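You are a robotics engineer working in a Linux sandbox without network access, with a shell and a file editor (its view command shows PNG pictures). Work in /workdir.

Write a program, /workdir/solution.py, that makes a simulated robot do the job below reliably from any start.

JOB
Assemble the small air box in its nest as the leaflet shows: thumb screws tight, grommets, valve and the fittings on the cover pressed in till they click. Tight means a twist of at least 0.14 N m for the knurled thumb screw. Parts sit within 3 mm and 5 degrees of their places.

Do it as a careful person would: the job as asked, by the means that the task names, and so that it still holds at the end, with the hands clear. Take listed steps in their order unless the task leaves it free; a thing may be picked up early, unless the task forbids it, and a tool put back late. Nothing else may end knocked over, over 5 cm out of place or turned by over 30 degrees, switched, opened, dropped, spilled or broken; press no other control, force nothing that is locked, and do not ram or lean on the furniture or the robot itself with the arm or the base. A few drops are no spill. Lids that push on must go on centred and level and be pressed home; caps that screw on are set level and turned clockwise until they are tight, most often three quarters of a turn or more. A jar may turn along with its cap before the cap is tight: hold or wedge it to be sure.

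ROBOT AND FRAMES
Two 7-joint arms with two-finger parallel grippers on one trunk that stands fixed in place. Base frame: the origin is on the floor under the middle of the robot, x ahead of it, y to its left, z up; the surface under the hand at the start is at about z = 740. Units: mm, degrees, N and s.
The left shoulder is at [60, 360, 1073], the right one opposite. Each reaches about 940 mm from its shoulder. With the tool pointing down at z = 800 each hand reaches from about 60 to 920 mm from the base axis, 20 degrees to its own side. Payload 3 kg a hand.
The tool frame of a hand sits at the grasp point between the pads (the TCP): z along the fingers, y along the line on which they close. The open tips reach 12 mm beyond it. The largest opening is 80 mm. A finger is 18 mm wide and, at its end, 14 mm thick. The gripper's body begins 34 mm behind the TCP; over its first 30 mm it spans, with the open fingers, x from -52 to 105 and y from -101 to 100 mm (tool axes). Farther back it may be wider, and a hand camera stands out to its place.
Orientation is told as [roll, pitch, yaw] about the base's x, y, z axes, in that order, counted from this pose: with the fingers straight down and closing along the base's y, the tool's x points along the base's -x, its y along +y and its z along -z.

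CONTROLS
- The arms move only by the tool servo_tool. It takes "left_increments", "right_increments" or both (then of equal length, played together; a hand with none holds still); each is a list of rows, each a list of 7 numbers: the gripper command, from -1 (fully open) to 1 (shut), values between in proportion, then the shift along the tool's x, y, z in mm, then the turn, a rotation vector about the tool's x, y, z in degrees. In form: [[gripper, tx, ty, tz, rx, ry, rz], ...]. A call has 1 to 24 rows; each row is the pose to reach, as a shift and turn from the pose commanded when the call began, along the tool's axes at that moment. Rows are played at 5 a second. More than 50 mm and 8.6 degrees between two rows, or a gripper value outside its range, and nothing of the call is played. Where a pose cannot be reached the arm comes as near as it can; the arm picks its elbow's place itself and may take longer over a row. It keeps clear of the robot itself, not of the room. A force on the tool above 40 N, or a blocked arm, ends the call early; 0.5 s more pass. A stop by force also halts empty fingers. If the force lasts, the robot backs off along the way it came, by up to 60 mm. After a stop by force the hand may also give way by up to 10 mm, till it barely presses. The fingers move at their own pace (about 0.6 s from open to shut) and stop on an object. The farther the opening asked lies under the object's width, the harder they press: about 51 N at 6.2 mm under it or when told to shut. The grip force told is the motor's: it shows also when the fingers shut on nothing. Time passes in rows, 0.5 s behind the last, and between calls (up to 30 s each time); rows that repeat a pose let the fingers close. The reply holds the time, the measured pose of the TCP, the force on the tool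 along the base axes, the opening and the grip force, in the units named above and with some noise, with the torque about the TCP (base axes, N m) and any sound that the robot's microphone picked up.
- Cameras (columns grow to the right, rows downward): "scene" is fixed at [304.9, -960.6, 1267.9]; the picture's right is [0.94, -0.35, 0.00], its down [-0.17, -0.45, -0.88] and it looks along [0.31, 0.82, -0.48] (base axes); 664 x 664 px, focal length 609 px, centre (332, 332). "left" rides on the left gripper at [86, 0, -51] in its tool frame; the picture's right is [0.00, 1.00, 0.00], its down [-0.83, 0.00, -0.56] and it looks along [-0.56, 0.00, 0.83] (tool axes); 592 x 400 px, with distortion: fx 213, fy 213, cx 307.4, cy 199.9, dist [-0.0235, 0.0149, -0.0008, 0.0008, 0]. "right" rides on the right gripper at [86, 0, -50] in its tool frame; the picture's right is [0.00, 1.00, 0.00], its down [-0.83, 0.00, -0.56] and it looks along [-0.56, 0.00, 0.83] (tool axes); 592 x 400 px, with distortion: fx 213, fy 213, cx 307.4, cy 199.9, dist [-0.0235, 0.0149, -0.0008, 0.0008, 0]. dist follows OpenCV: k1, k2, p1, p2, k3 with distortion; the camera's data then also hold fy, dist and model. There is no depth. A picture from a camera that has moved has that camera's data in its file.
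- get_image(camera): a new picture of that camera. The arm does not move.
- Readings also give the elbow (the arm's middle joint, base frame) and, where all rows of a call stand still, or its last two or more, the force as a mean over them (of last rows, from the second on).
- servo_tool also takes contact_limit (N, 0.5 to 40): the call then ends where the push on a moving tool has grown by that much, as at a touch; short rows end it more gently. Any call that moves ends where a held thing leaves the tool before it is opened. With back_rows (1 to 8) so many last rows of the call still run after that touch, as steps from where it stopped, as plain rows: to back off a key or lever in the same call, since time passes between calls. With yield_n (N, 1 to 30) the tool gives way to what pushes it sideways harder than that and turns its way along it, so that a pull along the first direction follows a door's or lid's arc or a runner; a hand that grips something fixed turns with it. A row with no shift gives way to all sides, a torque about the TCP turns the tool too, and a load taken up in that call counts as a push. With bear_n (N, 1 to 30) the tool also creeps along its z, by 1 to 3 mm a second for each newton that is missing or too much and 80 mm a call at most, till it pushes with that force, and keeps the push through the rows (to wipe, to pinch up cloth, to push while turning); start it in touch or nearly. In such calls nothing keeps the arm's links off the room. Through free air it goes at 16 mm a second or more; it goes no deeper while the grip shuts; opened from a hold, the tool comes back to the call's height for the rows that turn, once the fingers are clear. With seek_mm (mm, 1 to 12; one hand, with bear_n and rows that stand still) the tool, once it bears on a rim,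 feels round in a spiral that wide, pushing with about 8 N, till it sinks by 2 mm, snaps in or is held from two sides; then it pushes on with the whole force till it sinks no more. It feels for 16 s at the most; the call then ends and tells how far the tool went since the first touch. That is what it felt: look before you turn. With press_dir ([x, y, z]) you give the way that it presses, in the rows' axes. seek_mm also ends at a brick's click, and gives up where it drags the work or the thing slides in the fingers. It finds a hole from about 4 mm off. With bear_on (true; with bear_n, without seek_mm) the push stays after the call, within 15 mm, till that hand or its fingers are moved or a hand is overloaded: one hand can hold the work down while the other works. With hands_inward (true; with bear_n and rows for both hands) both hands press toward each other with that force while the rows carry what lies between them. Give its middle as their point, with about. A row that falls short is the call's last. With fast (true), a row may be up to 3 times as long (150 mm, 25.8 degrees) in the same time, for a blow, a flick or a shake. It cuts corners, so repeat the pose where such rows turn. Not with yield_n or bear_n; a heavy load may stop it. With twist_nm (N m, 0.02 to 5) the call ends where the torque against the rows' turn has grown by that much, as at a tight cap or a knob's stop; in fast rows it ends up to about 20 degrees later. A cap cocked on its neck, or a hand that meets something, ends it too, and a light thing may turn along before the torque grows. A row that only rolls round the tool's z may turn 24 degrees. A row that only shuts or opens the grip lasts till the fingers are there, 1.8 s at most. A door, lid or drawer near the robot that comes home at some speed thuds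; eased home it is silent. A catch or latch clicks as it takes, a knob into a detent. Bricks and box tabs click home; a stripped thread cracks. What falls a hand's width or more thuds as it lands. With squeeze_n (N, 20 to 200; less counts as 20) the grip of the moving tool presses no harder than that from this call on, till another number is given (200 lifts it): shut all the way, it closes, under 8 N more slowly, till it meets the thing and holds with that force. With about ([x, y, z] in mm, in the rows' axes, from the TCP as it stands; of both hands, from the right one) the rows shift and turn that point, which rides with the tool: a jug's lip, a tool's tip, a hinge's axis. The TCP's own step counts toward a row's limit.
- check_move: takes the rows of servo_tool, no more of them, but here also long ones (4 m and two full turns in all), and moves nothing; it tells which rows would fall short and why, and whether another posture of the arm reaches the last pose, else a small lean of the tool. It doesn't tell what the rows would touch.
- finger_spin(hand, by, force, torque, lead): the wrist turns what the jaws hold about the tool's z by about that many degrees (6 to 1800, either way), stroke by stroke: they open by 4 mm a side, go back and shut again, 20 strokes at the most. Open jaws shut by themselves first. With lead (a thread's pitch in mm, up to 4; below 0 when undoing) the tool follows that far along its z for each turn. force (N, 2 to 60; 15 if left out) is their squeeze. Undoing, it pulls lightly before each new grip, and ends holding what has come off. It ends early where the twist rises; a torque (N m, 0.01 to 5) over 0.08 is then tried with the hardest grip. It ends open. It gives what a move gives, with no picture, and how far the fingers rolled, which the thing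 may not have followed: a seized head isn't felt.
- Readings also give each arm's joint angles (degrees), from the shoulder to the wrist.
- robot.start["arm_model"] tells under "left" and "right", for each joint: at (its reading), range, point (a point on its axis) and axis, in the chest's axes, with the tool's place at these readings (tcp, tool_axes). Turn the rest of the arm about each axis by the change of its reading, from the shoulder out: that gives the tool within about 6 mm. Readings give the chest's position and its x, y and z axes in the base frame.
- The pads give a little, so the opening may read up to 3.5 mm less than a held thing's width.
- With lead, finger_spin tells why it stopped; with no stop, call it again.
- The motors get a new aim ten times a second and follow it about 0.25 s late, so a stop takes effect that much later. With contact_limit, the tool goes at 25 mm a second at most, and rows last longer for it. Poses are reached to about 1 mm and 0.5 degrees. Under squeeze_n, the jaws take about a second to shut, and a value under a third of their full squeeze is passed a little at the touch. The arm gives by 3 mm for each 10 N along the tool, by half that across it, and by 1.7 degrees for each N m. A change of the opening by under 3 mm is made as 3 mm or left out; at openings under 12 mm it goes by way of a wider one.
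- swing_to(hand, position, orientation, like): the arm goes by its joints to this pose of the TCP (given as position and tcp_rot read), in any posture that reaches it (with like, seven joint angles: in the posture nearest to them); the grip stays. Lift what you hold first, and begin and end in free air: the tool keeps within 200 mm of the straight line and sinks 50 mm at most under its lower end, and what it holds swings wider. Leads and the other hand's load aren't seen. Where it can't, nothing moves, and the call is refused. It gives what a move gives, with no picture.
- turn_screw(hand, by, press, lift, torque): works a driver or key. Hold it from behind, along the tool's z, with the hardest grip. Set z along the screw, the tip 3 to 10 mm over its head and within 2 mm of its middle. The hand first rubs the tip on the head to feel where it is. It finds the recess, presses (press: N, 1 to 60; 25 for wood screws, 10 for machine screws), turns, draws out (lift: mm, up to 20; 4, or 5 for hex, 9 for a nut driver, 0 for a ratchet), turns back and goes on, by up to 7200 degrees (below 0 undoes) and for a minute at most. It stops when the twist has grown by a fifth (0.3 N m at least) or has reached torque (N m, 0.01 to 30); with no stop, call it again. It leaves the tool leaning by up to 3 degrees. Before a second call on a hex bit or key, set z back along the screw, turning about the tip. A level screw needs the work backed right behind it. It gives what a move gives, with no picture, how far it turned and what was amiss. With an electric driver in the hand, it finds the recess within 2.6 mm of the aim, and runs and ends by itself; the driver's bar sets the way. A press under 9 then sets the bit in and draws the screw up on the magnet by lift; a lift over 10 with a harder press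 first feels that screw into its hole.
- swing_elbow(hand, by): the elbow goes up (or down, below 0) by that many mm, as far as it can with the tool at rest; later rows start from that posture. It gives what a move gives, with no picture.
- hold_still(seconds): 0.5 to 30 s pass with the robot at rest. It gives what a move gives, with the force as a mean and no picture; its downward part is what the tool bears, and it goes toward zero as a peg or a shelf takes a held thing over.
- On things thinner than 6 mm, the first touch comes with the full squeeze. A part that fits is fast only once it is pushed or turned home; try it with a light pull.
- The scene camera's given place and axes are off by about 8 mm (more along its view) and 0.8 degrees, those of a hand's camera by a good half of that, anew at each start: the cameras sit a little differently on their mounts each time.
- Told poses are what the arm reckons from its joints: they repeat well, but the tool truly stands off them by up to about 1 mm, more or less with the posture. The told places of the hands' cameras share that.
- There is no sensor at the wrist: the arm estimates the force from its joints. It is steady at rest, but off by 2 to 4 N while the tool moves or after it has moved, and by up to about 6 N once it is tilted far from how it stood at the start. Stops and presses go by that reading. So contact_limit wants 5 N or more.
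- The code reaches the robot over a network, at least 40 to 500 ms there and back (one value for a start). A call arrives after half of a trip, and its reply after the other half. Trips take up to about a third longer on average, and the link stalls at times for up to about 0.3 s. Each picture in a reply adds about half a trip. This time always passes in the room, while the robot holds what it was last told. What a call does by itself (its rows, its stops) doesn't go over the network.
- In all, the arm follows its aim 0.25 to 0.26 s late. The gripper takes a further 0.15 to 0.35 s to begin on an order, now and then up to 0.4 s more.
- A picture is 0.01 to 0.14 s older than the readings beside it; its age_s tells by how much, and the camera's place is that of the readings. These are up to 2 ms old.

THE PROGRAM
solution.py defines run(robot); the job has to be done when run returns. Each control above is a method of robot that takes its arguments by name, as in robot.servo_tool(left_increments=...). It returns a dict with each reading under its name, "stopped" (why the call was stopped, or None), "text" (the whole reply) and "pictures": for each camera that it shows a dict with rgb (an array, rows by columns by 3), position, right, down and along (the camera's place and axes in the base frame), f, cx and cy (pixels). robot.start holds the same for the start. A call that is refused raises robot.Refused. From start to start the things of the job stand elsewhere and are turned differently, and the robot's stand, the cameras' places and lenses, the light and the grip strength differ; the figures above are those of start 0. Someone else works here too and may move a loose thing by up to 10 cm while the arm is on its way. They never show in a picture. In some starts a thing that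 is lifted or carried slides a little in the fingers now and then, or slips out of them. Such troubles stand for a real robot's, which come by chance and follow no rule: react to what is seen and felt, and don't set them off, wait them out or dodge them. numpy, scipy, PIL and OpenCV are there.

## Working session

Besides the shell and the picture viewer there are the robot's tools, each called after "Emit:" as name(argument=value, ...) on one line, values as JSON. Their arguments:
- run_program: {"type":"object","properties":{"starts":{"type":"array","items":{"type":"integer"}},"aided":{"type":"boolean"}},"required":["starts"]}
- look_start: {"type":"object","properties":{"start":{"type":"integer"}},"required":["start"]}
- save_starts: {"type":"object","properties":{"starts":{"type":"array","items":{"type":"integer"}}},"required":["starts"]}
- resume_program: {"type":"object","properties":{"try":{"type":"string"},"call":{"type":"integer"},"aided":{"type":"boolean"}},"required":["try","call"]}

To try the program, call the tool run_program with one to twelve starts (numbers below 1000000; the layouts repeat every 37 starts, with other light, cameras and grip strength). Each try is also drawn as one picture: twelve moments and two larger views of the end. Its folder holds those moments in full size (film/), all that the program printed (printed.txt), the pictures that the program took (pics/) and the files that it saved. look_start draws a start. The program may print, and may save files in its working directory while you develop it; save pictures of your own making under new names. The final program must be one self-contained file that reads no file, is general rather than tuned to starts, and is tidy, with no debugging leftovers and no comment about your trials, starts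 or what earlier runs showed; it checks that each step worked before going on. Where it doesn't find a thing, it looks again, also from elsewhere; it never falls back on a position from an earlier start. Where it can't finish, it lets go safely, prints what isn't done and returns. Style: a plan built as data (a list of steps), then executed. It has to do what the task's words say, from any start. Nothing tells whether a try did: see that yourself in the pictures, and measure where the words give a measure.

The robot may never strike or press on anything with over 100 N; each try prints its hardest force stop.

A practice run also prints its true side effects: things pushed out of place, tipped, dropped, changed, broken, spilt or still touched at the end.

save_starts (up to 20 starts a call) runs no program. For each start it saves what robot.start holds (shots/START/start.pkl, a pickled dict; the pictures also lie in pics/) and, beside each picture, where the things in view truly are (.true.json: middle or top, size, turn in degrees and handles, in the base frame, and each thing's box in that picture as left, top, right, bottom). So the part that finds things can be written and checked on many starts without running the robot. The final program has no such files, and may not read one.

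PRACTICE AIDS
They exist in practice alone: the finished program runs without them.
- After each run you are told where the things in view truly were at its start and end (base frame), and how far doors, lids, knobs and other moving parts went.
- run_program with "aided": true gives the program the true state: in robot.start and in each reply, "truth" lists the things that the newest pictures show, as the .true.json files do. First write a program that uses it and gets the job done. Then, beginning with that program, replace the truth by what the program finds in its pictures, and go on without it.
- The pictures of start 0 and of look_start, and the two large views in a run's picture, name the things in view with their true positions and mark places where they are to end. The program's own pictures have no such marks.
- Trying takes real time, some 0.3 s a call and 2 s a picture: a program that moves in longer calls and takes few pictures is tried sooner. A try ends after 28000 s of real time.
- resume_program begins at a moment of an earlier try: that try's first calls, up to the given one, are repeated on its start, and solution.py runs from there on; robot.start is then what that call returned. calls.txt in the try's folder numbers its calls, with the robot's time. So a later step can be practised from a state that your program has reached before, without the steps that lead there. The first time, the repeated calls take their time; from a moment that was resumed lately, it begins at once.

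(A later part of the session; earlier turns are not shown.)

Emit:
run_program(starts=[16,17,18,19,20,21,22,23,24,25,26], aided=true)

```text
start 16: the program ran to its end; ended at 90 s after 85 calls; force stops 0; side effects: none; picture: runs/020_start16/film.png
truly, at the start (base frame, mm): water baffle middle [925.0, -171.0, 751.0], turned 44.0 degrees; support grid middle [803.0, 464.0, 744.0], turned 2.0 degrees; small filter element middle [605.0, 412.0, 758.0], turned -85.0 degrees; small air box cover middle [526.0, -154.0, 769.0], turned 178.0 degrees; brass bush middle [752.0, 76.0, 755.0], turned -90.0 degrees; brass bush middle [752.0, 28.0, 755.0], turned -90.0 degrees; brass bush middle [678.0, -288.0, 752.0], turned -52.0 degrees; flow straightener middle [854.0, -265.0, 753.0], turned -95.0 degrees; mounting grommet middle [498.0, 341.0, 749.0], turned 59.0 degrees; mounting grommet middle [780.0, 398.0, 749.0], turned -103.0 degrees; mounting grommet middle [707.0, 329.0, 749.0], turned -27.0 degrees; knurled thumb screw middle [793.0, 288.0, 748.0], turned -23.0 degrees; knurled thumb screw middle [717.0, 196.0, 748.0], turned 118.0 degrees; knurled thumb screw middle [735.0, -58.0, 751.0], turned 83.0 degrees; knurled thumb screw middle [789.0, -61.0, 757.0], turned 135.0 degrees; drain valve middle [698.0, 445.0, 748.0], turned 98.0 degrees
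truly, at the end (base frame, mm): water baffle middle [925.0, -171.0, 751.0], turned 44.0 degrees; support grid middle [803.0, 464.0, 744.0], turned 2.0 degrees; small filter element middle [605.0, 412.0, 758.0], turned -85.0 degrees; small air box cover middle [526.0, -154.0, 769.0], turned 178.0 degrees; brass bush middle [752.0, 76.0, 755.0], turned -90.0 degrees; brass bush middle [752.0, 28.0, 755.0], turned -90.0 degrees; brass bush middle [678.0, -288.0, 752.0], turned -52.0 degrees; flow straightener middle [854.0, -265.0, 753.0], turned -95.0 degrees; mounting grommet middle [498.0, 341.0, 749.0], turned 59.0 degrees; mounting grommet middle [780.0, 398.0, 749.0], turned -103.0 degrees; mounting grommet middle [707.0, 329.0, 749.0], turned -27.0 degrees; knurled thumb screw middle [793.0, 288.0, 748.0], turned -23.0 degrees; knurled thumb screw middle [717.0, 196.0, 748.0], turned 118.0 degrees; knurled thumb screw middle [735.0, -58.0, 751.0], turned 83.0 degrees; knurled thumb screw middle [789.0, -61.0, 757.0], turned 135.0 degrees; drain valve middle [698.0, 445.0, 748.0], turned 98.0 degrees

start 17: the program ran to its end; ended at 97 s after 85 calls; force stops 0; side effects: none; picture: runs/020_start17/film.png
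truly, at the start (base frame, mm): water baffle middle [697.0, -132.0, 753.0], turned 0.0 degrees; support grid middle [775.0, 429.0, 744.0], turned 3.0 degrees; small filter element middle [441.0, 437.0, 758.0], turned 126.0 degrees; small air box cover middle [439.0, -253.0, 769.0], turned -166.0 degrees; brass bush middle [547.0, 276.0, 752.0], turned -63.0 degrees; brass bush middle [867.0, -189.0, 752.0], turned 30.0 degrees; brass bush middle [496.0, -83.0, 752.0], turned 158.0 degrees; flow straightener middle [786.0, -343.0, 753.0], turned 6.0 degrees; mounting grommet middle [672.0, 423.0, 749.0], turned -46.0 degrees; mounting grommet middle [494.0, 273.0, 749.0], turned -73.0 degrees; mounting grommet middle [823.0, -147.0, 749.0], turned -60.0 degrees; knurled thumb screw middle [657.0, 269.0, 748.0], turned 128.0 degrees; knurled thumb screw middle [748.0, 124.0, 765.0], turned -90.0 degrees; knurled thumb screw middle [748.0, 76.0, 765.0], turned -90.0 degrees; knurled thumb screw middle [658.0, 328.0, 748.0], turned 92.0 degrees; drain valve middle [720.0, 356.0, 749.0], turned 14.0 degrees
truly, at the end (base frame, mm): water baffle middle [697.0, -132.0, 753.0], turned 0.0 degrees; support grid middle [775.0, 429.0, 744.0], turned 3.0 degrees; small filter element middle [441.0, 437.0, 758.0], turned 126.0 degrees; small air box cover middle [439.0, -253.0, 769.0], turned -166.0 degrees; brass bush middle [547.0, 276.0, 752.0], turned -63.0 degrees; brass bush middle [867.0, -189.0, 752.0], turned 30.0 degrees; brass bush middle [496.0, -83.0, 752.0], turned 158.0 degrees; flow straightener middle [786.0, -343.0, 753.0], turned 6.0 degrees; mounting grommet middle [672.0, 423.0, 749.0], turned -46.0 degrees; mounting grommet middle [494.0, 273.0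, 749.0], turned -73.0 degrees; mounting grommet middle [823.0, -147.0, 749.0], turned -60.0 degrees; knurled thumb screw middle [657.0, 269.0, 748.0], turned 128.0 degrees; knurled thumb screw middle [748.0, 124.0, 765.0], turned -90.0 degrees; knurled thumb screw middle [748.0, 76.0, 765.0], turned -90.0 degrees; knurled thumb screw middle [658.0, 328.0, 748.0], turned 92.0 degrees; drain valve middle [720.0, 356.0, 749.0], turned 14.0 degrees

start 18: the program ran to its end; ended at 129 s after 85 calls; force stops 0; side effects: none; picture: runs/020_start18/film.png
truly, at the start (base frame, mm): water baffle middle [815.0, -347.0, 751.0], turned 172.0 degrees; support grid middle [697.0, 240.0, 744.0], turned -89.0 degrees; small filter element middle [469.0, 290.0, 758.0], turned 143.0 degrees; small air box cover middle [435.0, -341.0, 769.0], turned -87.0 degrees; brass bush middle [741.0, 102.0, 752.0], turned 67.0 degrees; brass bush middle [886.0, -322.0, 752.0], turned 67.0 degrees; brass bush middle [583.0, -225.0, 752.0], turned 8.0 degrees; flow straightener middle [731.0, -214.0, 766.0], turned 101.0 degrees; mounting grommet middle [675.0, 227.0, 750.0], turned 24.0 degrees; mounting grommet middle [709.0, 343.0, 750.0], turned 32.0 degrees; mounting grommet middle [704.0, 159.0, 758.0], turned -39.0 degrees; knurled thumb screw middle [612.0, 106.0, 748.0], turned -97.0 degrees; knurled thumb screw middle [805.0, 271.0, 751.0], turned 115.0 degrees; knurled thumb screw middle [651.0, -211.0, 751.0], turned 122.0 degrees; knurled thumb screw middle [748.0, -122.0, 765.0], turned -90.0 degrees; drain valve middle [619.0, 257.0, 749.0], turned -3.0 degrees
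truly, at the end (base frame, mm): water baffle middle [815.0, -347.0, 751.0], turned 172.0 degrees; support grid middle [697.0, 240.0, 744.0], turned -89.0 degrees; small filter element middle [469.0, 290.0, 758.0], turned 143.0 degrees; small air box cover middle [435.0, -341.0, 769.0], turned -87.0 degrees; brass bush middle [741.0, 102.0, 752.0], turned 67.0 degrees; brass bush middle [886.0, -322.0, 752.0], turned 67.0 degrees; brass bush middle [583.0, -225.0, 752.0], turned 8.0 degrees; flow straightener middle [731.0, -214.0, 766.0], turned 101.0 degrees; mounting grommet middle [675.0, 227.0, 750.0], turned 24.0 degrees; mounting grommet middle [709.0, 343.0, 750.0], turned 32.0 degrees; mounting grommet middle [704.0, 159.0, 758.0], turned -39.0 degrees; knurled thumb screw middle [612.0, 106.0, 748.0], turned -97.0 degrees; knurled thumb screw middle [805.0, 271.0, 751.0], turned 115.0 degrees; knurled thumb screw middle [651.0, -211.0, 751.0], turned 122.0 degrees; knurled thumb screw middle [748.0, -122.0, 765.0], turned -90.0 degrees; drain valve middle [619.0, 257.0, 749.0], turned -3.0 degrees

start 19: the program ran to its end; ended at 110 s after 85 calls; force stops 0; side effects: none; picture: runs/020_start19/film.png
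truly, at the start (base frame, mm): water baffle middle [697.0, -282.0, 753.0], turned 0.0 degrees; support grid middle [655.0, 291.0, 744.0], turned -13.0 degrees; small filter element middle [448.0, 226.0, 758.0], turned -76.0 degrees; small air box cover middle [466.0, -354.0, 769.0], turned -115.0 degrees; brass bush middle [605.0, 126.0, 752.0], turned 163.0 degrees; brass bush middle [809.0, -282.0, 752.0], turned -31.0 degrees; brass bush middle [634.0, -293.0, 752.0], turned 102.0 degrees; flow straightener middle [623.0, -481.0, 753.0], turned -170.0 degrees; mounting grommet middle [718.0, 253.0, 750.0], turned 65.0 degrees; mounting grommet middle [655.0, 219.0, 749.0], turned 26.0 degrees; mounting grommet middle [752.0, 180.0, 749.0], turned 143.0 degrees; knurled thumb screw middle [755.0, 108.0, 748.0], turned 12.0 degrees; knurled thumb screw middle [748.0, -26.0, 765.0], turned -90.0 degrees; knurled thumb screw middle [698.0, -24.0, 765.0], turned -144.0 degrees; knurled thumb screw middle [745.0, -168.0, 765.0], turned -157.0 degrees; drain valve middle [692.0, 204.0, 749.0], turned -8.0 degrees
truly, at the end (base frame, mm): water baffle middle [697.0, -282.0, 753.0], turned 0.0 degrees; support grid middle [655.0, 291.0, 744.0], turned -13.0 degrees; small filter element middle [448.0, 226.0, 758.0], turned -76.0 degrees; small air box cover middle [466.0, -354.0, 769.0], turned -115.0 degrees; brass bush middle [605.0, 126.0, 752.0], turned 163.0 degrees; brass bush middle [809.0, -282.0, 752.0], turned -31.0 degrees; brass bush middle [634.0, -293.0, 752.0], turned 102.0 degrees; flow straightener middle [623.0, -481.0, 753.0], turned -170.0 degrees; mounting grommet middle [718.0, 253.0, 750.0], turned 65.0 degrees; mounting grommet middle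 [655.0, 219.0, 749.0], turned 26.0 degrees; mounting grommet middle [752.0, 180.0, 749.0], turned 143.0 degrees; knurled thumb screw middle [755.0, 108.0, 748.0], turned 12.0 degrees; knurled thumb screw middle [748.0, -26.0, 765.0], turned -90.0 degrees; knurled thumb screw middle [698.0, -24.0, 765.0], turned -144.0 degrees; knurled thumb screw middle [745.0, -168.0, 765.0], turned -157.0 degrees; drain valve middle [692.0, 204.0, 749.0], turned -8.0 degrees

start 20: the program ran to its end; ended at 108 s after 85 calls; force stops 0; side effects: none; picture: runs/020_start20/film.png
truly, at the start (base frame, mm): water baffle middle [697.0, -232.0, 753.0], turned 0.0 degrees; support grid middle [700.0, 307.0, 744.0], turned -90.0 degrees; small filter element middle [444.0, 336.0, 758.0], turned -150.0 degrees; small air box cover middle [452.0, -369.0, 769.0], turned 52.0 degrees; brass bush middle [871.0, -238.0, 752.0], turned 2.0 degrees; brass bush middle [825.0, 263.0, 752.0], turned 135.0 degrees; brass bush middle [683.0, -157.0, 746.0], turned 91.0 degrees; flow straightener middle [560.0, -184.0, 753.0], turned -14.0 degrees; mounting grommet middle [773.0, 309.0, 749.0], turned 128.0 degrees; mounting grommet middle [716.0, 239.0, 751.0], turned 180.0 degrees; mounting grommet middle [674.0, 161.0, 749.0], turned -91.0 degrees; knurled thumb screw middle [391.0, 125.0, 751.0], turned -82.0 degrees; knurled thumb screw middle [748.0, 24.0, 765.0], turned -90.0 degrees; knurled thumb screw middle [616.0, -163.0, 751.0], turned 161.0 degrees; knurled thumb screw middle [716.0, 168.0, 751.0], turned 21.0 degrees; drain valve middle [775.0, 176.0, 749.0], turned 95.0 degrees
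truly, at the end (base frame, mm): water baffle middle [697.0, -232.0, 753.0], turned 0.0 degrees; support grid middle [700.0, 307.0, 744.0], turned -90.0 degrees; small filter element middle [444.0, 336.0, 758.0], turned -150.0 degrees; small air box cover middle [452.0, -369.0, 769.0], turned 52.0 degrees; brass bush middle [871.0, -238.0, 752.0], turned 2.0 degrees; brass bush middle [683.0, -157.0, 746.0], turned 91.0 degrees; flow straightener middle [560.0, -184.0, 753.0], turned -14.0 degrees; mounting grommet middle [773.0, 309.0, 749.0], turned 128.0 degrees; mounting grommet middle [716.0, 239.0, 751.0], turned 180.0 degrees; mounting grommet middle [674.0, 161.0, 749.0], turned -91.0 degrees; knurled thumb screw middle [391.0, 125.0, 751.0], turned -82.0 degrees; knurled thumb screw middle [748.0, 24.0, 765.0], turned -90.0 degrees; knurled thumb screw middle [616.0, -163.0, 751.0], turned 161.0 degrees; knurled thumb screw middle [716.0, 168.0, 751.0], turned 21.0 degrees; drain valve middle [775.0, 176.0, 749.0], turned 95.0 degrees; blanking bung middle [616.0, -207.0, 750.0], turned -75.0 degrees

start 21: the program ran to its end; ended at 131 s after 85 calls; force stops 0; side effects: none; picture: runs/020_start21/film.png
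truly, at the start (base frame, mm): water baffle middle [697.0, -232.0, 753.0], turned 0.0 degrees; support grid middle [714.0, 338.0, 744.0], turned -174.0 degrees; small filter element middle [371.0, 247.0, 758.0], turned 3.0 degrees; small air box cover middle [380.0, -294.0, 769.0], turned -105.0 degrees; brass bush middle [415.0, -74.0, 752.0], turned -102.0 degrees; brass bush middle [743.0, -199.0, 755.0], turned -154.0 degrees; brass bush middle [622.0, -226.0, 752.0], turned -163.0 degrees; flow straightener middle [772.0, -460.0, 753.0], turned -136.0 degrees; mounting grommet middle [643.0, 354.0, 750.0], turned 102.0 degrees; mounting grommet middle [646.0, 184.0, 749.0], turned 28.0 degrees; mounting grommet middle [702.0, 24.0, 760.0], turned -90.0 degrees; knurled thumb screw middle [752.0, 155.0, 748.0], turned 27.0 degrees; knurled thumb screw middle [748.0, 24.0, 765.0], turned -90.0 degrees; knurled thumb screw middle [748.0, -24.0, 765.0], turned -90.0 degrees; knurled thumb screw middle [748.0, -72.0, 765.0], turned -90.0 degrees; drain valve middle [588.0, 278.0, 749.0], turned -113.0 degrees
truly, at the end (base frame, mm): water baffle middle [697.0, -232.0, 753.0], turned 0.0 degrees; support grid middle [714.0, 338.0, 744.0], turned -174.0 degrees; small filter element middle [371.0, 247.0, 758.0], turned 3.0 degrees; small air box cover middle [380.0, -294.0, 769.0], turned -105.0 degrees; brass bush middle [415.0, -74.0, 752.0], turned -102.0 degrees; brass bush middle [743.0, -199.0, 755.0], turned -154.0 degrees; brass bush middle [622.0, -226.0, 752.0], turned -163.0 degrees; flow straightener middle [772.0, -460.0, 753.0], turned -136.0 degrees; mounting grommet middle [643.0, 354.0, 750.0], turned 102.0 degrees; mounting grommet middle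 [646.0, 184.0, 749.0], turned 28.0 degrees; mounting grommet middle [702.0, 24.0, 760.0], turned -90.0 degrees; knurled thumb screw middle [752.0, 155.0, 748.0], turned 27.0 degrees; knurled thumb screw middle [748.0, 24.0, 765.0], turned -90.0 degrees; knurled thumb screw middle [748.0, -24.0, 765.0], turned -90.0 degrees; knurled thumb screw middle [748.0, -72.0, 765.0], turned -90.0 degrees; drain valve middle [588.0, 278.0, 749.0], turned -113.0 degrees

start 22: the program ran to its end; ended at 93 s after 85 calls; force stops 0; side effects: none; picture: runs/020_start22/film.png
truly, at the start (base frame, mm): water baffle middle [697.0, -232.0, 753.0], turned 0.0 degrees; support grid middle [628.0, 366.0, 744.0], turned -89.0 degrees; small filter element middle [345.0, 282.0, 758.0], turned -148.0 degrees; small air box cover middle [504.0, -352.0, 769.0], turned 7.0 degrees; brass bush middle [702.0, -24.0, 755.0], turned -90.0 degrees; brass bush middle [699.0, 120.0, 755.0], turned 83.0 degrees; brass bush middle [646.0, -421.0, 752.0], turned 19.0 degrees; flow straightener middle [529.0, -180.0, 753.0], turned 75.0 degrees; mounting grommet middle [621.0, 238.0, 749.0], turned 15.0 degrees; mounting grommet middle [696.0, 218.0, 749.0], turned -141.0 degrees; mounting grommet middle [702.0, 24.0, 760.0], turned -90.0 degrees; knurled thumb screw middle [722.0, 172.0, 748.0], turned 100.0 degrees; knurled thumb screw middle [748.0, 24.0, 765.0], turned -90.0 degrees; knurled thumb screw middle [784.0, -308.0, 754.0], turned 30.0 degrees; knurled thumb screw middle [746.0, -117.0, 765.0], turned 147.0 degrees; drain valve middle [667.0, 169.0, 749.0], turned -147.0 degrees
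truly, at the end (base frame, mm): water baffle middle [697.0, -232.0, 753.0], turned 0.0 degrees; support grid middle [628.0, 366.0, 744.0], turned -89.0 degrees; small filter element middle [345.0, 282.0, 758.0], turned -148.0 degrees; small air box cover middle [504.0, -352.0, 769.0], turned 7.0 degrees; brass bush middle [702.0, -24.0, 755.0], turned -90.0 degrees; brass bush middle [699.0, 120.0, 755.0], turned 83.0 degrees; brass bush middle [646.0, -421.0, 752.0], turned 19.0 degrees; flow straightener middle [529.0, -180.0, 753.0], turned 75.0 degrees; mounting grommet middle [621.0, 238.0, 749.0], turned 15.0 degrees; mounting grommet middle [696.0, 218.0, 749.0], turned -141.0 degrees; mounting grommet middle [702.0, 24.0, 760.0], turned -90.0 degrees; knurled thumb screw middle [722.0, 172.0, 748.0], turned 100.0 degrees; knurled thumb screw middle [748.0, 24.0, 765.0], turned -90.0 degrees; knurled thumb screw middle [784.0, -308.0, 754.0], turned 30.0 degrees; knurled thumb screw middle [746.0, -117.0, 765.0], turned 147.0 degrees; drain valve middle [667.0, 169.0, 749.0], turned -147.0 degrees

start 23: the program ran to its end; ended at 98 s after 85 calls; force stops 0; side effects: none; picture: runs/020_start23/film.png
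truly, at the start (base frame, mm): water baffle middle [874.0, -156.0, 751.0], turned 165.0 degrees; support grid middle [790.0, 512.0, 744.0], turned 87.0 degrees; small filter element middle [501.0, 413.0, 758.0], turned 47.0 degrees; small air box cover middle [375.0, -119.0, 769.0], turned 6.0 degrees; brass bush middle [763.0, -2.0, 753.0], turned 174.0 degrees; brass bush middle [788.0, -87.0, 752.0], turned 167.0 degrees; brass bush middle [668.0, 117.0, 752.0], turned 56.0 degrees; flow straightener middle [664.0, -221.0, 761.0], turned -163.0 degrees; mounting grommet middle [659.0, 498.0, 749.0], turned -121.0 degrees; mounting grommet middle [778.0, 485.0, 758.0], turned -57.0 degrees; mounting grommet middle [718.0, 510.0, 749.0], turned -105.0 degrees; knurled thumb screw middle [745.0, 310.0, 748.0], turned 5.0 degrees; knurled thumb screw middle [681.0, -7.0, 748.0], turned 29.0 degrees; knurled thumb screw middle [748.0, 126.0, 765.0], turned -90.0 degrees; knurled thumb screw middle [748.0, 78.0, 765.0], turned -90.0 degrees; drain valve middle [686.0, 392.0, 749.0], turned 149.0 degrees
truly, at the end (base frame, mm): water baffle middle [874.0, -156.0, 751.0], turned 165.0 degrees; support grid middle [790.0, 512.0, 744.0], turned 87.0 degrees; small filter element middle [501.0, 413.0, 758.0], turned 47.0 degrees; small air box cover middle [375.0, -119.0, 769.0], turned 6.0 degrees; brass bush middle [763.0, -2.0, 753.0], turned 174.0 degrees; brass bush middle [788.0, -87.0, 752.0], turned 167.0 degrees; brass bush middle [668.0, 117.0, 752.0], turned 56.0 degrees; flow straightener middle [664.0, -221.0, 761.0], turned -163.0 degrees; mounting grommet middle [659.0, 498.0, 749.0], turned -121.0 degrees; mounting grommet middle [778.0, 485.0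, 758.0], turned -57.0 degrees; mounting grommet middle [718.0, 510.0, 749.0], turned -105.0 degrees; knurled thumb screw middle [745.0, 310.0, 748.0], turned 5.0 degrees; knurled thumb screw middle [681.0, -7.0, 748.0], turned 29.0 degrees; knurled thumb screw middle [748.0, 126.0, 765.0], turned -90.0 degrees; knurled thumb screw middle [748.0, 78.0, 765.0], turned -90.0 degrees; drain valve middle [686.0, 392.0, 749.0], turned 149.0 degrees

start 24: the program ran to its end; ended at 111 s after 85 calls; force stops 0; side effects: none; picture: runs/020_start24/film.png
truly, at the start (base frame, mm): water baffle middle [747.0, -232.0, 753.0], turned 0.0 degrees; support grid middle [829.0, 343.0, 744.0], turned 60.0 degrees; small filter element middle [540.0, 279.0, 758.0], turned 16.0 degrees; small air box cover middle [491.0, -337.0, 769.0], turned -146.0 degrees; brass bush middle [723.0, -152.0, 752.0], turned 124.0 degrees; brass bush middle [713.0, -47.0, 746.0], turned 93.0 degrees; brass bush middle [807.0, -158.0, 752.0], turned -121.0 degrees; flow straightener middle [858.0, -366.0, 753.0], turned 145.0 degrees; mounting grommet middle [713.0, 169.0, 749.0], turned 167.0 degrees; mounting grommet middle [765.0, 273.0, 749.0], turned -112.0 degrees; mounting grommet middle [790.0, 181.0, 749.0], turned 102.0 degrees; knurled thumb screw middle [798.0, 72.0, 765.0], turned -90.0 degrees; knurled thumb screw middle [798.0, 24.0, 765.0], turned -90.0 degrees; knurled thumb screw middle [752.0, 69.0, 762.0], turned 94.0 degrees; knurled thumb screw middle [896.0, -302.0, 748.0], turned -129.0 degrees; drain valve middle [734.0, 214.0, 749.0], turned -168.0 degrees
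truly, at the end (base frame, mm): water baffle middle [747.0, -232.0, 753.0], turned 0.0 degrees; support grid middle [829.0, 343.0, 744.0], turned 60.0 degrees; small filter element middle [540.0, 279.0, 758.0], turned 16.0 degrees; small air box cover middle [491.0, -337.0, 769.0], turned -146.0 degrees; brass bush middle [723.0, -152.0, 752.0], turned 124.0 degrees; brass bush middle [713.0, -47.0, 746.0], turned 93.0 degrees; flow straightener middle [858.0, -366.0, 753.0], turned 145.0 degrees; mounting grommet middle [713.0, 169.0, 749.0], turned 167.0 degrees; mounting grommet middle [765.0, 273.0, 749.0], turned -112.0 degrees; mounting grommet middle [790.0, 181.0, 749.0], turned 102.0 degrees; knurled thumb screw middle [798.0, 72.0, 765.0], turned -90.0 degrees; knurled thumb screw middle [798.0, 24.0, 765.0], turned -90.0 degrees; knurled thumb screw middle [752.0, 69.0, 762.0], turned 94.0 degrees; knurled thumb screw middle [896.0, -302.0, 748.0], turned -129.0 degrees; drain valve middle [734.0, 214.0, 749.0], turned -168.0 degrees; blanking bung middle [646.0, -181.0, 750.0], turned 32.0 degrees

start 25: the program ran to its end; ended at 97 s after 85 calls; force stops 0; side effects: none; picture: runs/020_start25/film.png
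truly, at the start (base frame, mm): water baffle middle [697.0, -182.0, 753.0], turned 0.0 degrees; support grid middle [839.0, 386.0, 744.0], turned -115.0 degrees; small filter element middle [417.0, 328.0, 758.0], turned -36.0 degrees; small air box cover middle [461.0, -242.0, 769.0], turned -9.0 degrees; brass bush middle [702.0, 26.0, 755.0], turned -90.0 degrees; brass bush middle [847.0, -274.0, 752.0], turned -176.0 degrees; brass bush middle [623.0, -173.0, 752.0], turned -64.0 degrees; flow straightener middle [722.0, -328.0, 766.0], turned -85.0 degrees; mounting grommet middle [565.0, 207.0, 749.0], turned -177.0 degrees; mounting grommet middle [651.0, 378.0, 749.0], turned -139.0 degrees; mounting grommet middle [652.0, -128.0, 749.0], turned 3.0 degrees; knurled thumb screw middle [693.0, -98.0, 765.0], turned 40.0 degrees; knurled thumb screw middle [748.0, 74.0, 765.0], turned -90.0 degrees; knurled thumb screw middle [748.0, 26.0, 765.0], turned -90.0 degrees; knurled thumb screw middle [648.0, 240.0, 748.0], turned 3.0 degrees; drain valve middle [758.0, 221.0, 749.0], turned -32.0 degrees
truly, at the end (base frame, mm): water baffle middle [697.0, -182.0, 753.0], turned 0.0 degrees; support grid middle [839.0, 386.0, 744.0], turned -115.0 degrees; small filter element middle [417.0, 328.0, 758.0], turned -36.0 degrees; small air box cover middle [461.0, -242.0, 769.0], turned -9.0 degrees; brass bush middle [702.0, 26.0, 755.0], turned -90.0 degrees; brass bush middle [847.0, -274.0, 752.0], turned -176.0 degrees; brass bush middle [623.0, -173.0, 752.0], turned -64.0 degrees; flow straightener middle [722.0, -328.0, 766.0], turned -85.0 degrees; mounting grommet middle [652.0, -128.0, 749.0], turned 3.0 degrees; knurled thumb screw middle [693.0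, -98.0, 765.0], turned 40.0 degrees; knurled thumb screw middle [748.0, 74.0, 765.0], turned -90.0 degrees; knurled thumb screw middle [748.0, 26.0, 765.0], turned -90.0 degrees; knurled thumb screw middle [648.0, 240.0, 748.0], turned 3.0 degrees; drain valve middle [758.0, 221.0, 749.0], turned -32.0 degrees; blanking bung middle [759.0, -191.0, 763.0], turned -71.0 degrees; air temperature sensor middle [830.0, -212.0, 749.0], turned 66.0 degrees

start 26: the program ran to its end; ended at 109 s after 85 calls; force stops 0; side effects: none; picture: runs/020_start26/film.png
truly, at the start (base frame, mm): water baffle middle [697.0, -182.0, 753.0], turned 0.0 degrees; support grid middle [726.0, 415.0, 744.0], turned 148.0 degrees; small filter element middle [497.0, 308.0, 758.0], turned 5.0 degrees; small air box cover middle [449.0, -277.0, 769.0], turned -88.0 degrees; brass bush middle [531.0, -133.0, 752.0], turned 174.0 degrees; brass bush middle [762.0, -103.0, 752.0], turned 18.0 degrees; brass bush middle [781.0, -266.0, 752.0], turned -104.0 degrees; flow straightener middle [688.0, -417.0, 753.0], turned -154.0 degrees; mounting grommet middle [627.0, 444.0, 749.0], turned -48.0 degrees; mounting grommet middle [815.0, -200.0, 749.0], turned -69.0 degrees; mounting grommet middle [662.0, 368.0, 749.0], turned 135.0 degrees; knurled thumb screw middle [710.0, 240.0, 748.0], turned 153.0 degrees; knurled thumb screw middle [748.0, 74.0, 765.0], turned -90.0 degrees; knurled thumb screw middle [617.0, -251.0, 751.0], turned -48.0 degrees; knurled thumb screw middle [706.0, -99.0, 765.0], turned 1.0 degrees; drain valve middle [642.0, 250.0, 749.0], turned -107.0 degrees
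truly, at the end (base frame, mm): water baffle middle [697.0, -182.0, 753.0], turned 0.0 degrees; support grid middle [726.0, 415.0, 744.0], turned 148.0 degrees; small filter element middle [497.0, 308.0, 758.0], turned 5.0 degrees; small air box cover middle [449.0, -277.0, 769.0], turned -88.0 degrees; brass bush middle [531.0, -133.0, 752.0], turned 174.0 degrees; brass bush middle [762.0, -103.0, 752.0], turned 18.0 degrees; brass bush middle [781.0, -266.0, 752.0], turned -104.0 degrees; flow straightener middle [688.0, -417.0, 753.0], turned -154.0 degrees; mounting grommet middle [627.0, 444.0, 749.0], turned -48.0 degrees; mounting grommet middle [815.0, -200.0, 749.0], turned -69.0 degrees; mounting grommet middle [662.0, 368.0, 749.0], turned 135.0 degrees; knurled thumb screw middle [710.0, 240.0, 748.0], turned 153.0 degrees; knurled thumb screw middle [748.0, 74.0, 765.0], turned -90.0 degrees; knurled thumb screw middle [617.0, -251.0, 751.0], turned -48.0 degrees; knurled thumb screw middle [706.0, -99.0, 765.0], turned 1.0 degrees; drain valve middle [642.0, 250.0, 749.0], turned -107.0 degrees
```

Emit:
run_program(starts=[27,28,29,30,31,32,33,34,35,36], aided=true)

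```text
start 27: the program ran to its end; ended at 125 s after 85 calls; force stops 0; side effects: none; picture: runs/021_start27/film.png
truly, at the start (base frame, mm): water baffle middle [799.0, -275.0, 751.0], turned -156.0 degrees; support grid middle [728.0, 441.0, 744.0], turned -92.0 degrees; small filter element middle [395.0, 295.0, 758.0], turned 20.0 degrees; small air box cover middle [520.0, -295.0, 769.0], turned -160.0 degrees; brass bush middle [664.0, 146.0, 746.0], turned -88.0 degrees; brass bush middle [811.0, 301.0, 752.0], turned -123.0 degrees; brass bush middle [620.0, -118.0, 752.0], turned 146.0 degrees; flow straightener middle [729.0, -213.0, 766.0], turned -170.0 degrees; mounting grommet middle [720.0, 396.0, 758.0], turned -4.0 degrees; mounting grommet middle [637.0, 311.0, 749.0], turned 7.0 degrees; mounting grommet middle [789.0, 416.0, 749.0], turned 100.0 degrees; knurled thumb screw middle [707.0, 210.0, 748.0], turned 24.0 degrees; knurled thumb screw middle [763.0, -108.0, 748.0], turned 142.0 degrees; knurled thumb screw middle [713.0, -117.0, 764.0], turned -56.0 degrees; knurled thumb screw middle [402.0, 44.0, 748.0], turned 134.0 degrees; drain valve middle [646.0, 412.0, 749.0], turned 21.0 degrees
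truly, at the end (base frame, mm): water baffle middle [799.0, -275.0, 751.0], turned -156.0 degrees; support grid middle [728.0, 441.0, 744.0], turned -92.0 degrees; small filter element middle [395.0, 295.0, 758.0], turned 20.0 degrees; small air box cover middle [520.0, -295.0, 769.0], turned -160.0 degrees; brass bush middle [664.0, 146.0, 746.0], turned -88.0 degrees; brass bush middle [811.0, 301.0, 752.0], turned -123.0 degrees; brass bush middle [620.0, -118.0, 752.0], turned 146.0 degrees; flow straightener middle [729.0, -213.0, 766.0], turned -170.0 degrees; mounting grommet middle [720.0, 396.0, 758.0], turned -4.0 degrees; mounting grommet middle [637.0, 311.0, 749.0], turned 7.0 degrees; mounting grommet middle [789.0, 416.0, 749.0], turned 100.0 degrees; knurled thumb screw middle [707.0, 210.0, 748.0], turned 24.0 degrees; knurled thumb screw middle [763.0, -108.0, 748.0], turned 142.0 degrees; knurled thumb screw middle [713.0, -117.0, 764.0], turned -56.0 degrees; knurled thumb screw middle [402.0, 44.0, 748.0], turned 134.0 degrees; drain valve middle [646.0, 412.0, 749.0], turned 21.0 degrees

start 28: the program ran to its end; ended at 112 s after 85 calls; force stops 0; side effects: none; picture: runs/021_start28/film.png
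truly, at the start (base frame, mm): water baffle middle [747.0, -232.0, 753.0], turned 0.0 degrees; support grid middle [719.0, 235.0, 744.0], turned 0.0 degrees; small filter element middle [419.0, 255.0, 758.0], turned -23.0 degrees; small air box cover middle [469.0, -320.0, 769.0], turned 95.0 degrees; brass bush middle [710.0, 157.0, 752.0], turned -114.0 degrees; brass bush middle [838.0, -450.0, 752.0], turned 84.0 degrees; flow straightener middle [788.0, -352.0, 766.0], turned -121.0 degrees; mounting grommet middle [804.0, 362.0, 749.0], turned -157.0 degrees; mounting grommet middle [756.0, 182.0, 758.0], turned -159.0 degrees; mounting grommet middle [673.0, 199.0, 749.0], turned 46.0 degrees; knurled thumb screw middle [722.0, 334.0, 748.0], turned -10.0 degrees; knurled thumb screw middle [798.0, 24.0, 765.0], turned -90.0 degrees; knurled thumb screw middle [798.0, -24.0, 765.0], turned -90.0 degrees; knurled thumb screw middle [798.0, -72.0, 765.0], turned -90.0 degrees; drain valve middle [496.0, -32.0, 749.0], turned 152.0 degrees; blanking bung middle [849.0, -312.0, 750.0], turned -27.0 degrees
truly, at the end (base frame, mm): water baffle middle [747.0, -232.0, 753.0], turned 0.0 degrees; support grid middle [719.0, 235.0, 744.0], turned 0.0 degrees; small filter element middle [419.0, 255.0, 758.0], turned -23.0 degrees; small air box cover middle [469.0, -320.0, 769.0], turned 95.0 degrees; brass bush middle [714.0, -19.0, 746.0], turned 84.0 degrees; brass bush middle [710.0, 157.0, 752.0], turned -114.0 degrees; brass bush middle [838.0, -450.0, 752.0], turned 84.0 degrees; flow straightener middle [788.0, -352.0, 766.0], turned -121.0 degrees; mounting grommet middle [804.0, 362.0, 749.0], turned -157.0 degrees; mounting grommet middle [756.0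, 182.0, 758.0], turned -159.0 degrees; mounting grommet middle [673.0, 199.0, 749.0], turned 46.0 degrees; knurled thumb screw middle [722.0, 334.0, 748.0], turned -10.0 degrees; knurled thumb screw middle [798.0, 24.0, 765.0], turned -90.0 degrees; knurled thumb screw middle [798.0, -24.0, 765.0], turned -90.0 degrees; knurled thumb screw middle [798.0, -72.0, 765.0], turned -90.0 degrees; drain valve middle [496.0, -32.0, 749.0], turned 152.0 degrees

start 29: the program ran to its end; ended at 91 s after 85 calls; force stops 0; side effects: none; picture: runs/021_start29/film.png
truly, at the start (base frame, mm): water baffle middle [697.0, -282.0, 753.0], turned 0.0 degrees; support grid middle [675.0, 213.0, 744.0], turned -90.0 degrees; small filter element middle [474.0, 319.0, 758.0], turned -138.0 degrees; small air box cover middle [523.0, -299.0, 769.0], turned 180.0 degrees; brass bush middle [729.0, -205.0, 752.0], turned -37.0 degrees; brass bush middle [702.0, -122.0, 755.0], turned -90.0 degrees; brass bush middle [702.0, -170.0, 755.0], turned -90.0 degrees; flow straightener middle [634.0, -480.0, 753.0], turned -140.0 degrees; mounting grommet middle [476.0, 136.0, 749.0], turned 103.0 degrees; mounting grommet middle [771.0, 252.0, 749.0], turned 24.0 degrees; mounting grommet middle [579.0, 113.0, 749.0], turned 77.0 degrees; knurled thumb screw middle [748.0, 22.0, 765.0], turned -90.0 degrees; knurled thumb screw middle [748.0, -26.0, 765.0], turned -90.0 degrees; knurled thumb screw middle [770.0, 204.0, 748.0], turned 39.0 degrees; knurled thumb screw middle [790.0, -333.0, 753.0], turned -21.0 degrees; drain valve middle [446.0, -53.0, 749.0], turned 60.0 degrees
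truly, at the end (base frame, mm): water baffle middle [697.0, -282.0, 753.0], turned 0.0 degrees; support grid middle [675.0, 213.0, 744.0], turned -90.0 degrees; small filter element middle [474.0, 319.0, 758.0], turned -138.0 degrees; small air box cover middle [523.0, -299.0, 769.0], turned 180.0 degrees; brass bush middle [729.0, -205.0, 752.0], turned -37.0 degrees; brass bush middle [702.0, -122.0, 755.0], turned -90.0 degrees; brass bush middle [702.0, -170.0, 755.0], turned -90.0 degrees; flow straightener middle [634.0, -480.0, 753.0], turned -140.0 degrees; mounting grommet middle [476.0, 136.0, 749.0], turned 103.0 degrees; mounting grommet middle [771.0, 252.0, 749.0], turned 24.0 degrees; mounting grommet middle [579.0, 113.0, 749.0], turned 77.0 degrees; knurled thumb screw middle [748.0, 22.0, 765.0], turned -90.0 degrees; knurled thumb screw middle [748.0, -26.0, 765.0], turned -90.0 degrees; knurled thumb screw middle [770.0, 204.0, 748.0], turned 39.0 degrees; knurled thumb screw middle [790.0, -333.0, 753.0], turned -21.0 degrees; drain valve middle [446.0, -53.0, 749.0], turned 60.0 degrees

start 30: the program ran to its end; ended at 100 s after 85 calls; force stops 0; side effects: none; picture: runs/021_start30/film.png
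truly, at the start (base frame, mm): water baffle middle [697.0, -182.0, 753.0], turned 0.0 degrees; support grid middle [790.0, 374.0, 744.0], turned 92.0 degrees; small filter element middle [399.0, 351.0, 758.0], turned 16.0 degrees; small air box cover middle [512.0, -353.0, 769.0], turned 22.0 degrees; brass bush middle [702.0, 26.0, 755.0], turned -90.0 degrees; brass bush middle [588.0, -151.0, 752.0], turned -45.0 degrees; brass bush middle [672.0, 111.0, 755.0], turned -7.0 degrees; flow straightener middle [733.0, -294.0, 766.0], turned -87.0 degrees; mounting grommet middle [713.0, 243.0, 749.0], turned 16.0 degrees; mounting grommet middle [666.0, 251.0, 749.0], turned -161.0 degrees; mounting grommet middle [596.0, 241.0, 749.0], turned -14.0 degrees; knurled thumb screw middle [364.0, 121.0, 748.0], turned 171.0 degrees; knurled thumb screw middle [748.0, 74.0, 765.0], turned -90.0 degrees; knurled thumb screw middle [445.0, -181.0, 748.0], turned -179.0 degrees; knurled thumb screw middle [444.0, -115.0, 751.0], turned 174.0 degrees; drain valve middle [768.0, 384.0, 749.0], turned -76.0 degrees
truly, at the end (base frame, mm): water baffle middle [697.0, -182.0, 753.0], turned 0.0 degrees; support grid middle [790.0, 374.0, 744.0], turned 92.0 degrees; small filter element middle [399.0, 351.0, 758.0], turned 16.0 degrees; small air box cover middle [512.0, -353.0, 769.0], turned 22.0 degrees; brass bush middle [702.0, 26.0, 755.0], turned -90.0 degrees; brass bush middle [588.0, -151.0, 752.0], turned -45.0 degrees; brass bush middle [672.0, 111.0, 755.0], turned -7.0 degrees; mounting grommet middle [713.0, 243.0, 749.0], turned 16.0 degrees; mounting grommet middle [666.0, 251.0, 749.0], turned -161.0 degrees; mounting grommet middle [596.0, 241.0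, 749.0], turned -14.0 degrees; knurled thumb screw middle [364.0, 121.0, 748.0], turned 171.0 degrees; knurled thumb screw middle [748.0, 74.0, 765.0], turned -90.0 degrees; knurled thumb screw middle [445.0, -181.0, 748.0], turned -179.0 degrees; knurled thumb screw middle [444.0, -115.0, 751.0], turned 174.0 degrees; drain valve middle [768.0, 384.0, 749.0], turned -76.0 degrees; blanking bung middle [754.0, -237.0, 764.0], turned -5.0 degrees

start 31: the program ran to its end; ended at 126 s after 85 calls; force stops 0; side effects: none; picture: runs/021_start31/film.png
truly, at the start (base frame, mm): water baffle middle [914.0, -357.0, 751.0], turned 104.0 degrees; support grid middle [710.0, 233.0, 744.0], turned -96.0 degrees; small filter element middle [522.0, 251.0, 758.0], turned 56.0 degrees; small air box cover middle [507.0, -397.0, 769.0], turned 164.0 degrees; brass bush middle [752.0, -74.0, 755.0], turned -90.0 degrees; brass bush middle [470.0, -83.0, 752.0], turned 95.0 degrees; brass bush middle [722.0, -256.0, 752.0], turned 52.0 degrees; flow straightener middle [690.0, -329.0, 753.0], turned 121.0 degrees; mounting grommet middle [801.0, 243.0, 749.0], turned 0.0 degrees; mounting grommet middle [717.0, 316.0, 758.0], turned -15.0 degrees; mounting grommet middle [795.0, 134.0, 749.0], turned 16.0 degrees; knurled thumb screw middle [667.0, -238.0, 748.0], turned -71.0 degrees; knurled thumb screw middle [711.0, -125.0, 751.0], turned -100.0 degrees; knurled thumb screw middle [818.0, 187.0, 751.0], turned -34.0 degrees; knurled thumb screw middle [709.0, -383.0, 751.0], turned -112.0 degrees; drain valve middle [745.0, 184.0, 748.0], turned -80.0 degrees
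truly, at the end (base frame, mm): water baffle middle [914.0, -357.0, 751.0], turned 104.0 degrees; support grid middle [710.0, 233.0, 744.0], turned -96.0 degrees; small filter element middle [522.0, 251.0, 758.0], turned 56.0 degrees; small air box cover middle [507.0, -397.0, 769.0], turned 164.0 degrees; brass bush middle [752.0, -74.0, 755.0], turned -90.0 degrees; brass bush middle [470.0, -83.0, 752.0], turned 95.0 degrees; brass bush middle [722.0, -256.0, 752.0], turned 52.0 degrees; flow straightener middle [690.0, -329.0, 753.0], turned 121.0 degrees; mounting grommet middle [801.0, 243.0, 749.0], turned 0.0 degrees; mounting grommet middle [717.0, 316.0, 758.0], turned -15.0 degrees; mounting grommet middle [795.0, 134.0, 749.0], turned 16.0 degrees; knurled thumb screw middle [667.0, -238.0, 748.0], turned -71.0 degrees; knurled thumb screw middle [711.0, -125.0, 751.0], turned -100.0 degrees; knurled thumb screw middle [818.0, 187.0, 751.0], turned -34.0 degrees; knurled thumb screw middle [709.0, -383.0, 751.0], turned -112.0 degrees; drain valve middle [745.0, 184.0, 748.0], turned -80.0 degrees

start 32: the program ran to its end; ended at 110 s after 85 calls; force stops 0; side effects: none; picture: runs/021_start32/film.png
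truly, at the start (base frame, mm): water baffle middle [827.0, -347.0, 751.0], turned 175.0 degrees; support grid middle [701.0, 351.0, 744.0], turned -96.0 degrees; small filter element middle [505.0, 248.0, 758.0], turned -168.0 degrees; small air box cover middle [509.0, -359.0, 769.0], turned -180.0 degrees; brass bush middle [486.0, 130.0, 752.0], turned -149.0 degrees; brass bush middle [540.0, -247.0, 752.0], turned 68.0 degrees; brass bush middle [575.0, -472.0, 752.0], turned -34.0 degrees; flow straightener middle [708.0, -398.0, 766.0], turned -98.0 degrees; mounting grommet middle [770.0, 189.0, 749.0], turned -169.0 degrees; mounting grommet middle [702.0, 22.0, 760.0], turned -90.0 degrees; mounting grommet middle [702.0, -26.0, 760.0], turned -90.0 degrees; knurled thumb screw middle [618.0, 121.0, 748.0], turned 134.0 degrees; knurled thumb screw middle [686.0, 160.0, 748.0], turned -64.0 degrees; knurled thumb screw middle [885.0, -306.0, 751.0], turned -49.0 degrees; knurled thumb screw middle [677.0, -201.0, 751.0], turned -18.0 degrees; drain valve middle [701.0, 105.0, 749.0], turned 108.0 degrees
truly, at the end (base frame, mm): water baffle middle [827.0, -347.0, 751.0], turned 175.0 degrees; support grid middle [701.0, 351.0, 744.0], turned -96.0 degrees; small filter element middle [505.0, 248.0, 758.0], turned -168.0 degrees; small air box cover middle [509.0, -359.0, 769.0], turned -180.0 degrees; brass bush middle [486.0, 130.0, 752.0], turned -149.0 degrees; brass bush middle [540.0, -247.0, 752.0], turned 68.0 degrees; brass bush middle [575.0, -472.0, 752.0], turned -34.0 degrees; flow straightener middle [708.0, -398.0, 766.0], turned -98.0 degrees; mounting grommet middle [770.0, 189.0, 749.0], turned -169.0 degrees; mounting grommet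 middle [702.0, 22.0, 760.0], turned -90.0 degrees; mounting grommet middle [702.0, -26.0, 760.0], turned -90.0 degrees; knurled thumb screw middle [618.0, 121.0, 748.0], turned 134.0 degrees; knurled thumb screw middle [686.0, 160.0, 748.0], turned -64.0 degrees; knurled thumb screw middle [885.0, -306.0, 751.0], turned -49.0 degrees; knurled thumb screw middle [677.0, -201.0, 751.0], turned -18.0 degrees; drain valve middle [701.0, 105.0, 749.0], turned 108.0 degrees

start 33: the program ran to its end; ended at 116 s after 85 calls; force stops 0; side effects: none; picture: runs/021_start33/film.png
truly, at the start (base frame, mm): water baffle middle [890.0, -243.0, 751.0], turned 48.0 degrees; support grid middle [729.0, 378.0, 744.0], turned -178.0 degrees; small filter element middle [457.0, 322.0, 758.0], turned -64.0 degrees; small air box cover middle [505.0, -265.0, 769.0], turned -39.0 degrees; brass bush middle [784.0, 247.0, 752.0], turned -97.0 degrees; brass bush middle [716.0, 15.0, 752.0], turned 4.0 degrees; brass bush middle [671.0, -387.0, 752.0], turned -139.0 degrees; flow straightener middle [755.0, -308.0, 766.0], turned -8.0 degrees; mounting grommet middle [624.0, 319.0, 749.0], turned -58.0 degrees; mounting grommet middle [660.0, 412.0, 750.0], turned 170.0 degrees; mounting grommet middle [685.0, -214.0, 749.0], turned -22.0 degrees; knurled thumb screw middle [726.0, 276.0, 751.0], turned -5.0 degrees; knurled thumb screw middle [664.0, -224.0, 751.0], turned 83.0 degrees; knurled thumb screw middle [650.0, 245.0, 751.0], turned -150.0 degrees; knurled thumb screw middle [798.0, -22.0, 765.0], turned -90.0 degrees; drain valve middle [838.0, 287.0, 749.0], turned -147.0 degrees
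truly, at the end (base frame, mm): water baffle middle [890.0, -243.0, 751.0], turned 48.0 degrees; support grid middle [729.0, 378.0, 744.0], turned -178.0 degrees; small filter element middle [457.0, 322.0, 758.0], turned -64.0 degrees; small air box cover middle [505.0, -265.0, 769.0], turned -39.0 degrees; brass bush middle [784.0, 247.0, 752.0], turned -97.0 degrees; brass bush middle [716.0, 15.0, 752.0], turned 4.0 degrees; brass bush middle [671.0, -387.0, 752.0], turned -139.0 degrees; flow straightener middle [755.0, -308.0, 766.0], turned -8.0 degrees; mounting grommet middle [624.0, 319.0, 749.0], turned -58.0 degrees; mounting grommet middle [660.0, 412.0, 750.0], turned 170.0 degrees; mounting grommet middle [685.0, -214.0, 749.0], turned -22.0 degrees; knurled thumb screw middle [726.0, 276.0, 751.0], turned -5.0 degrees; knurled thumb screw middle [664.0, -224.0, 751.0], turned 83.0 degrees; knurled thumb screw middle [650.0, 245.0, 751.0], turned -150.0 degrees; knurled thumb screw middle [798.0, -22.0, 765.0], turned -90.0 degrees; drain valve middle [838.0, 287.0, 749.0], turned -147.0 degrees

start 34: the program ran to its end; ended at 93 s after 85 calls; force stops 0; side effects: none; picture: runs/021_start34/film.png
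truly, at the start (base frame, mm): water baffle middle [682.0, -403.0, 751.0], turned 69.0 degrees; support grid middle [781.0, 393.0, 744.0], turned -177.0 degrees; small filter element middle [548.0, 397.0, 758.0], turned -97.0 degrees; small air box cover middle [471.0, -192.0, 769.0], turned -36.0 degrees; brass bush middle [723.0, 132.0, 755.0], turned -17.0 degrees; brass bush middle [467.0, 129.0, 752.0], turned -38.0 degrees; brass bush middle [661.0, -241.0, 752.0], turned -146.0 degrees; flow straightener middle [769.0, -195.0, 766.0], turned -103.0 degrees; mounting grommet middle [783.0, 432.0, 752.0], turned -155.0 degrees; mounting grommet middle [721.0, 479.0, 749.0], turned -88.0 degrees; mounting grommet middle [828.0, 381.0, 752.0], turned 32.0 degrees; knurled thumb screw middle [819.0, 290.0, 751.0], turned 79.0 degrees; knurled thumb screw middle [785.0, -53.0, 754.0], turned -98.0 degrees; knurled thumb screw middle [798.0, 76.0, 765.0], turned -90.0 degrees; knurled thumb screw middle [740.0, -69.0, 764.0], turned -47.0 degrees; drain valve middle [760.0, 259.0, 749.0], turned -25.0 degrees
truly, at the end (base frame, mm): water baffle middle [682.0, -403.0, 751.0], turned 69.0 degrees; small filter element middle [548.0, 397.0, 758.0], turned -97.0 degrees; small air box cover middle [471.0, -192.0, 769.0], turned -36.0 degrees; brass bush middle [723.0, 132.0, 755.0], turned -17.0 degrees; brass bush middle [467.0, 129.0, 752.0], turned -38.0 degrees; brass bush middle [661.0, -241.0, 752.0], turned -146.0 degrees; flow straightener middle [769.0, -195.0, 766.0], turned -103.0 degrees; knurled thumb screw middle [785.0, -53.0, 754.0], turned -98.0 degrees; knurled thumb screw middle [798.0, 76.0, 765.0], turned -90.0 degrees; knurled thumb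 screw middle [740.0, -69.0, 764.0], turned -47.0 degrees; blanking bung middle [670.0, -167.0, 750.0], turned 37.0 degrees; air temperature sensor middle [786.0, -99.0, 755.0], turned -87.0 degrees; outlet dust cap middle [815.0, -303.0, 763.0], turned -10.0 degrees

start 35: the program ran to its end; ended at 103 s after 85 calls; force stops 0; side effects: none; picture: runs/021_start35/film.png
truly, at the start (base frame, mm): water baffle middle [747.0, -182.0, 753.0], turned 0.0 degrees; support grid middle [764.0, 394.0, 744.0], turned -120.0 degrees; small filter element middle [563.0, 353.0, 758.0], turned -81.0 degrees; small air box cover middle [543.0, -283.0, 769.0], turned -72.0 degrees; brass bush middle [722.0, -17.0, 755.0], turned 70.0 degrees; brass bush middle [653.0, -113.0, 752.0], turned -129.0 degrees; brass bush middle [752.0, -70.0, 755.0], turned -90.0 degrees; flow straightener middle [792.0, -229.0, 766.0], turned -179.0 degrees; mounting grommet middle [735.0, 301.0, 749.0], turned -78.0 degrees; mounting grommet middle [752.0, 122.0, 760.0], turned -90.0 degrees; mounting grommet middle [807.0, 303.0, 749.0], turned 154.0 degrees; knurled thumb screw middle [771.0, 235.0, 748.0], turned -67.0 degrees; knurled thumb screw middle [798.0, 74.0, 765.0], turned -90.0 degrees; knurled thumb screw middle [711.0, 230.0, 748.0], turned -51.0 degrees; knurled thumb screw middle [798.0, -22.0, 765.0], turned -90.0 degrees; drain valve middle [674.0, 299.0, 749.0], turned -67.0 degrees
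truly, at the end (base frame, mm): water baffle middle [747.0, -182.0, 753.0], turned 0.0 degrees; support grid middle [764.0, 394.0, 744.0], turned -120.0 degrees; small filter element middle [563.0, 353.0, 758.0], turned -81.0 degrees; small air box cover middle [543.0, -283.0, 769.0], turned -72.0 degrees; brass bush middle [722.0, -17.0, 755.0], turned 70.0 degrees; brass bush middle [653.0, -113.0, 752.0], turned -129.0 degrees; brass bush middle [752.0, -70.0, 755.0], turned -90.0 degrees; mounting grommet middle [735.0, 301.0, 749.0], turned -78.0 degrees; mounting grommet middle [752.0, 122.0, 760.0], turned -90.0 degrees; mounting grommet middle [807.0, 303.0, 749.0], turned 154.0 degrees; knurled thumb screw middle [771.0, 235.0, 748.0], turned -67.0 degrees; knurled thumb screw middle [798.0, 74.0, 765.0], turned -90.0 degrees; knurled thumb screw middle [798.0, -22.0, 765.0], turned -90.0 degrees; blanking bung middle [809.0, -106.0, 750.0], turned -75.0 degrees; air temperature sensor middle [923.0, -245.0, 749.0], turned 121.0 degrees; breather elbow middle [855.0, -273.0, 748.0], turned -29.0 degrees

start 36: the program ran to its end; ended at 101 s after 85 calls; force stops 0; side effects: none; picture: runs/021_start36/film.png
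truly, at the start (base frame, mm): water baffle middle [697.0, -232.0, 753.0], turned 0.0 degrees; support grid middle [704.0, 312.0, 744.0], turned -5.0 degrees; small filter element middle [420.0, 266.0, 758.0], turned -138.0 degrees; small air box cover middle [363.0, -287.0, 769.0], turned -115.0 degrees; brass bush middle [666.0, -50.0, 752.0], turned -176.0 degrees; brass bush middle [702.0, -72.0, 755.0], turned -90.0 degrees; brass bush middle [711.0, -160.0, 752.0], turned 42.0 degrees; flow straightener middle [714.0, -340.0, 766.0], turned -153.0 degrees; mounting grommet middle [608.0, 188.0, 749.0], turned -58.0 degrees; mounting grommet middle [663.0, 278.0, 749.0], turned -77.0 degrees; mounting grommet middle [615.0, -218.0, 749.0], turned 103.0 degrees; knurled thumb screw middle [743.0, 180.0, 748.0], turned -127.0 degrees; knurled thumb screw middle [748.0, 24.0, 765.0], turned -90.0 degrees; knurled thumb screw middle [751.0, -168.0, 760.0], turned -177.0 degrees; knurled thumb screw middle [889.0, -242.0, 751.0], turned 177.0 degrees; drain valve middle [663.0, 186.0, 749.0], turned -179.0 degrees
truly, at the end (base frame, mm): water baffle middle [697.0, -232.0, 753.0], turned 0.0 degrees; support grid middle [704.0, 312.0, 744.0], turned -5.0 degrees; small filter element middle [420.0, 266.0, 758.0], turned -138.0 degrees; small air box cover middle [363.0, -287.0, 769.0], turned -115.0 degrees; brass bush middle [666.0, -50.0, 752.0], turned -176.0 degrees; brass bush middle [702.0, -72.0, 755.0], turned -90.0 degrees; brass bush middle [711.0, -160.0, 752.0], turned 42.0 degrees; flow straightener middle [714.0, -340.0, 766.0], turned -153.0 degrees; mounting grommet middle [608.0, 188.0, 749.0], turned -58.0 degrees; mounting grommet middle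 [663.0, 278.0, 749.0], turned -77.0 degrees; mounting grommet middle [615.0, -218.0, 749.0], turned 103.0 degrees; knurled thumb screw middle [743.0, 180.0, 748.0], turned -127.0 degrees; knurled thumb screw middle [748.0, 24.0, 765.0], turned -90.0 degrees; knurled thumb screw middle [751.0, -168.0, 760.0], turned -177.0 degrees; knurled thumb screw middle [889.0, -242.0, 751.0], turned 177.0 degrees; drain valve middle [663.0, 186.0, 749.0], turned -179.0 degrees
```

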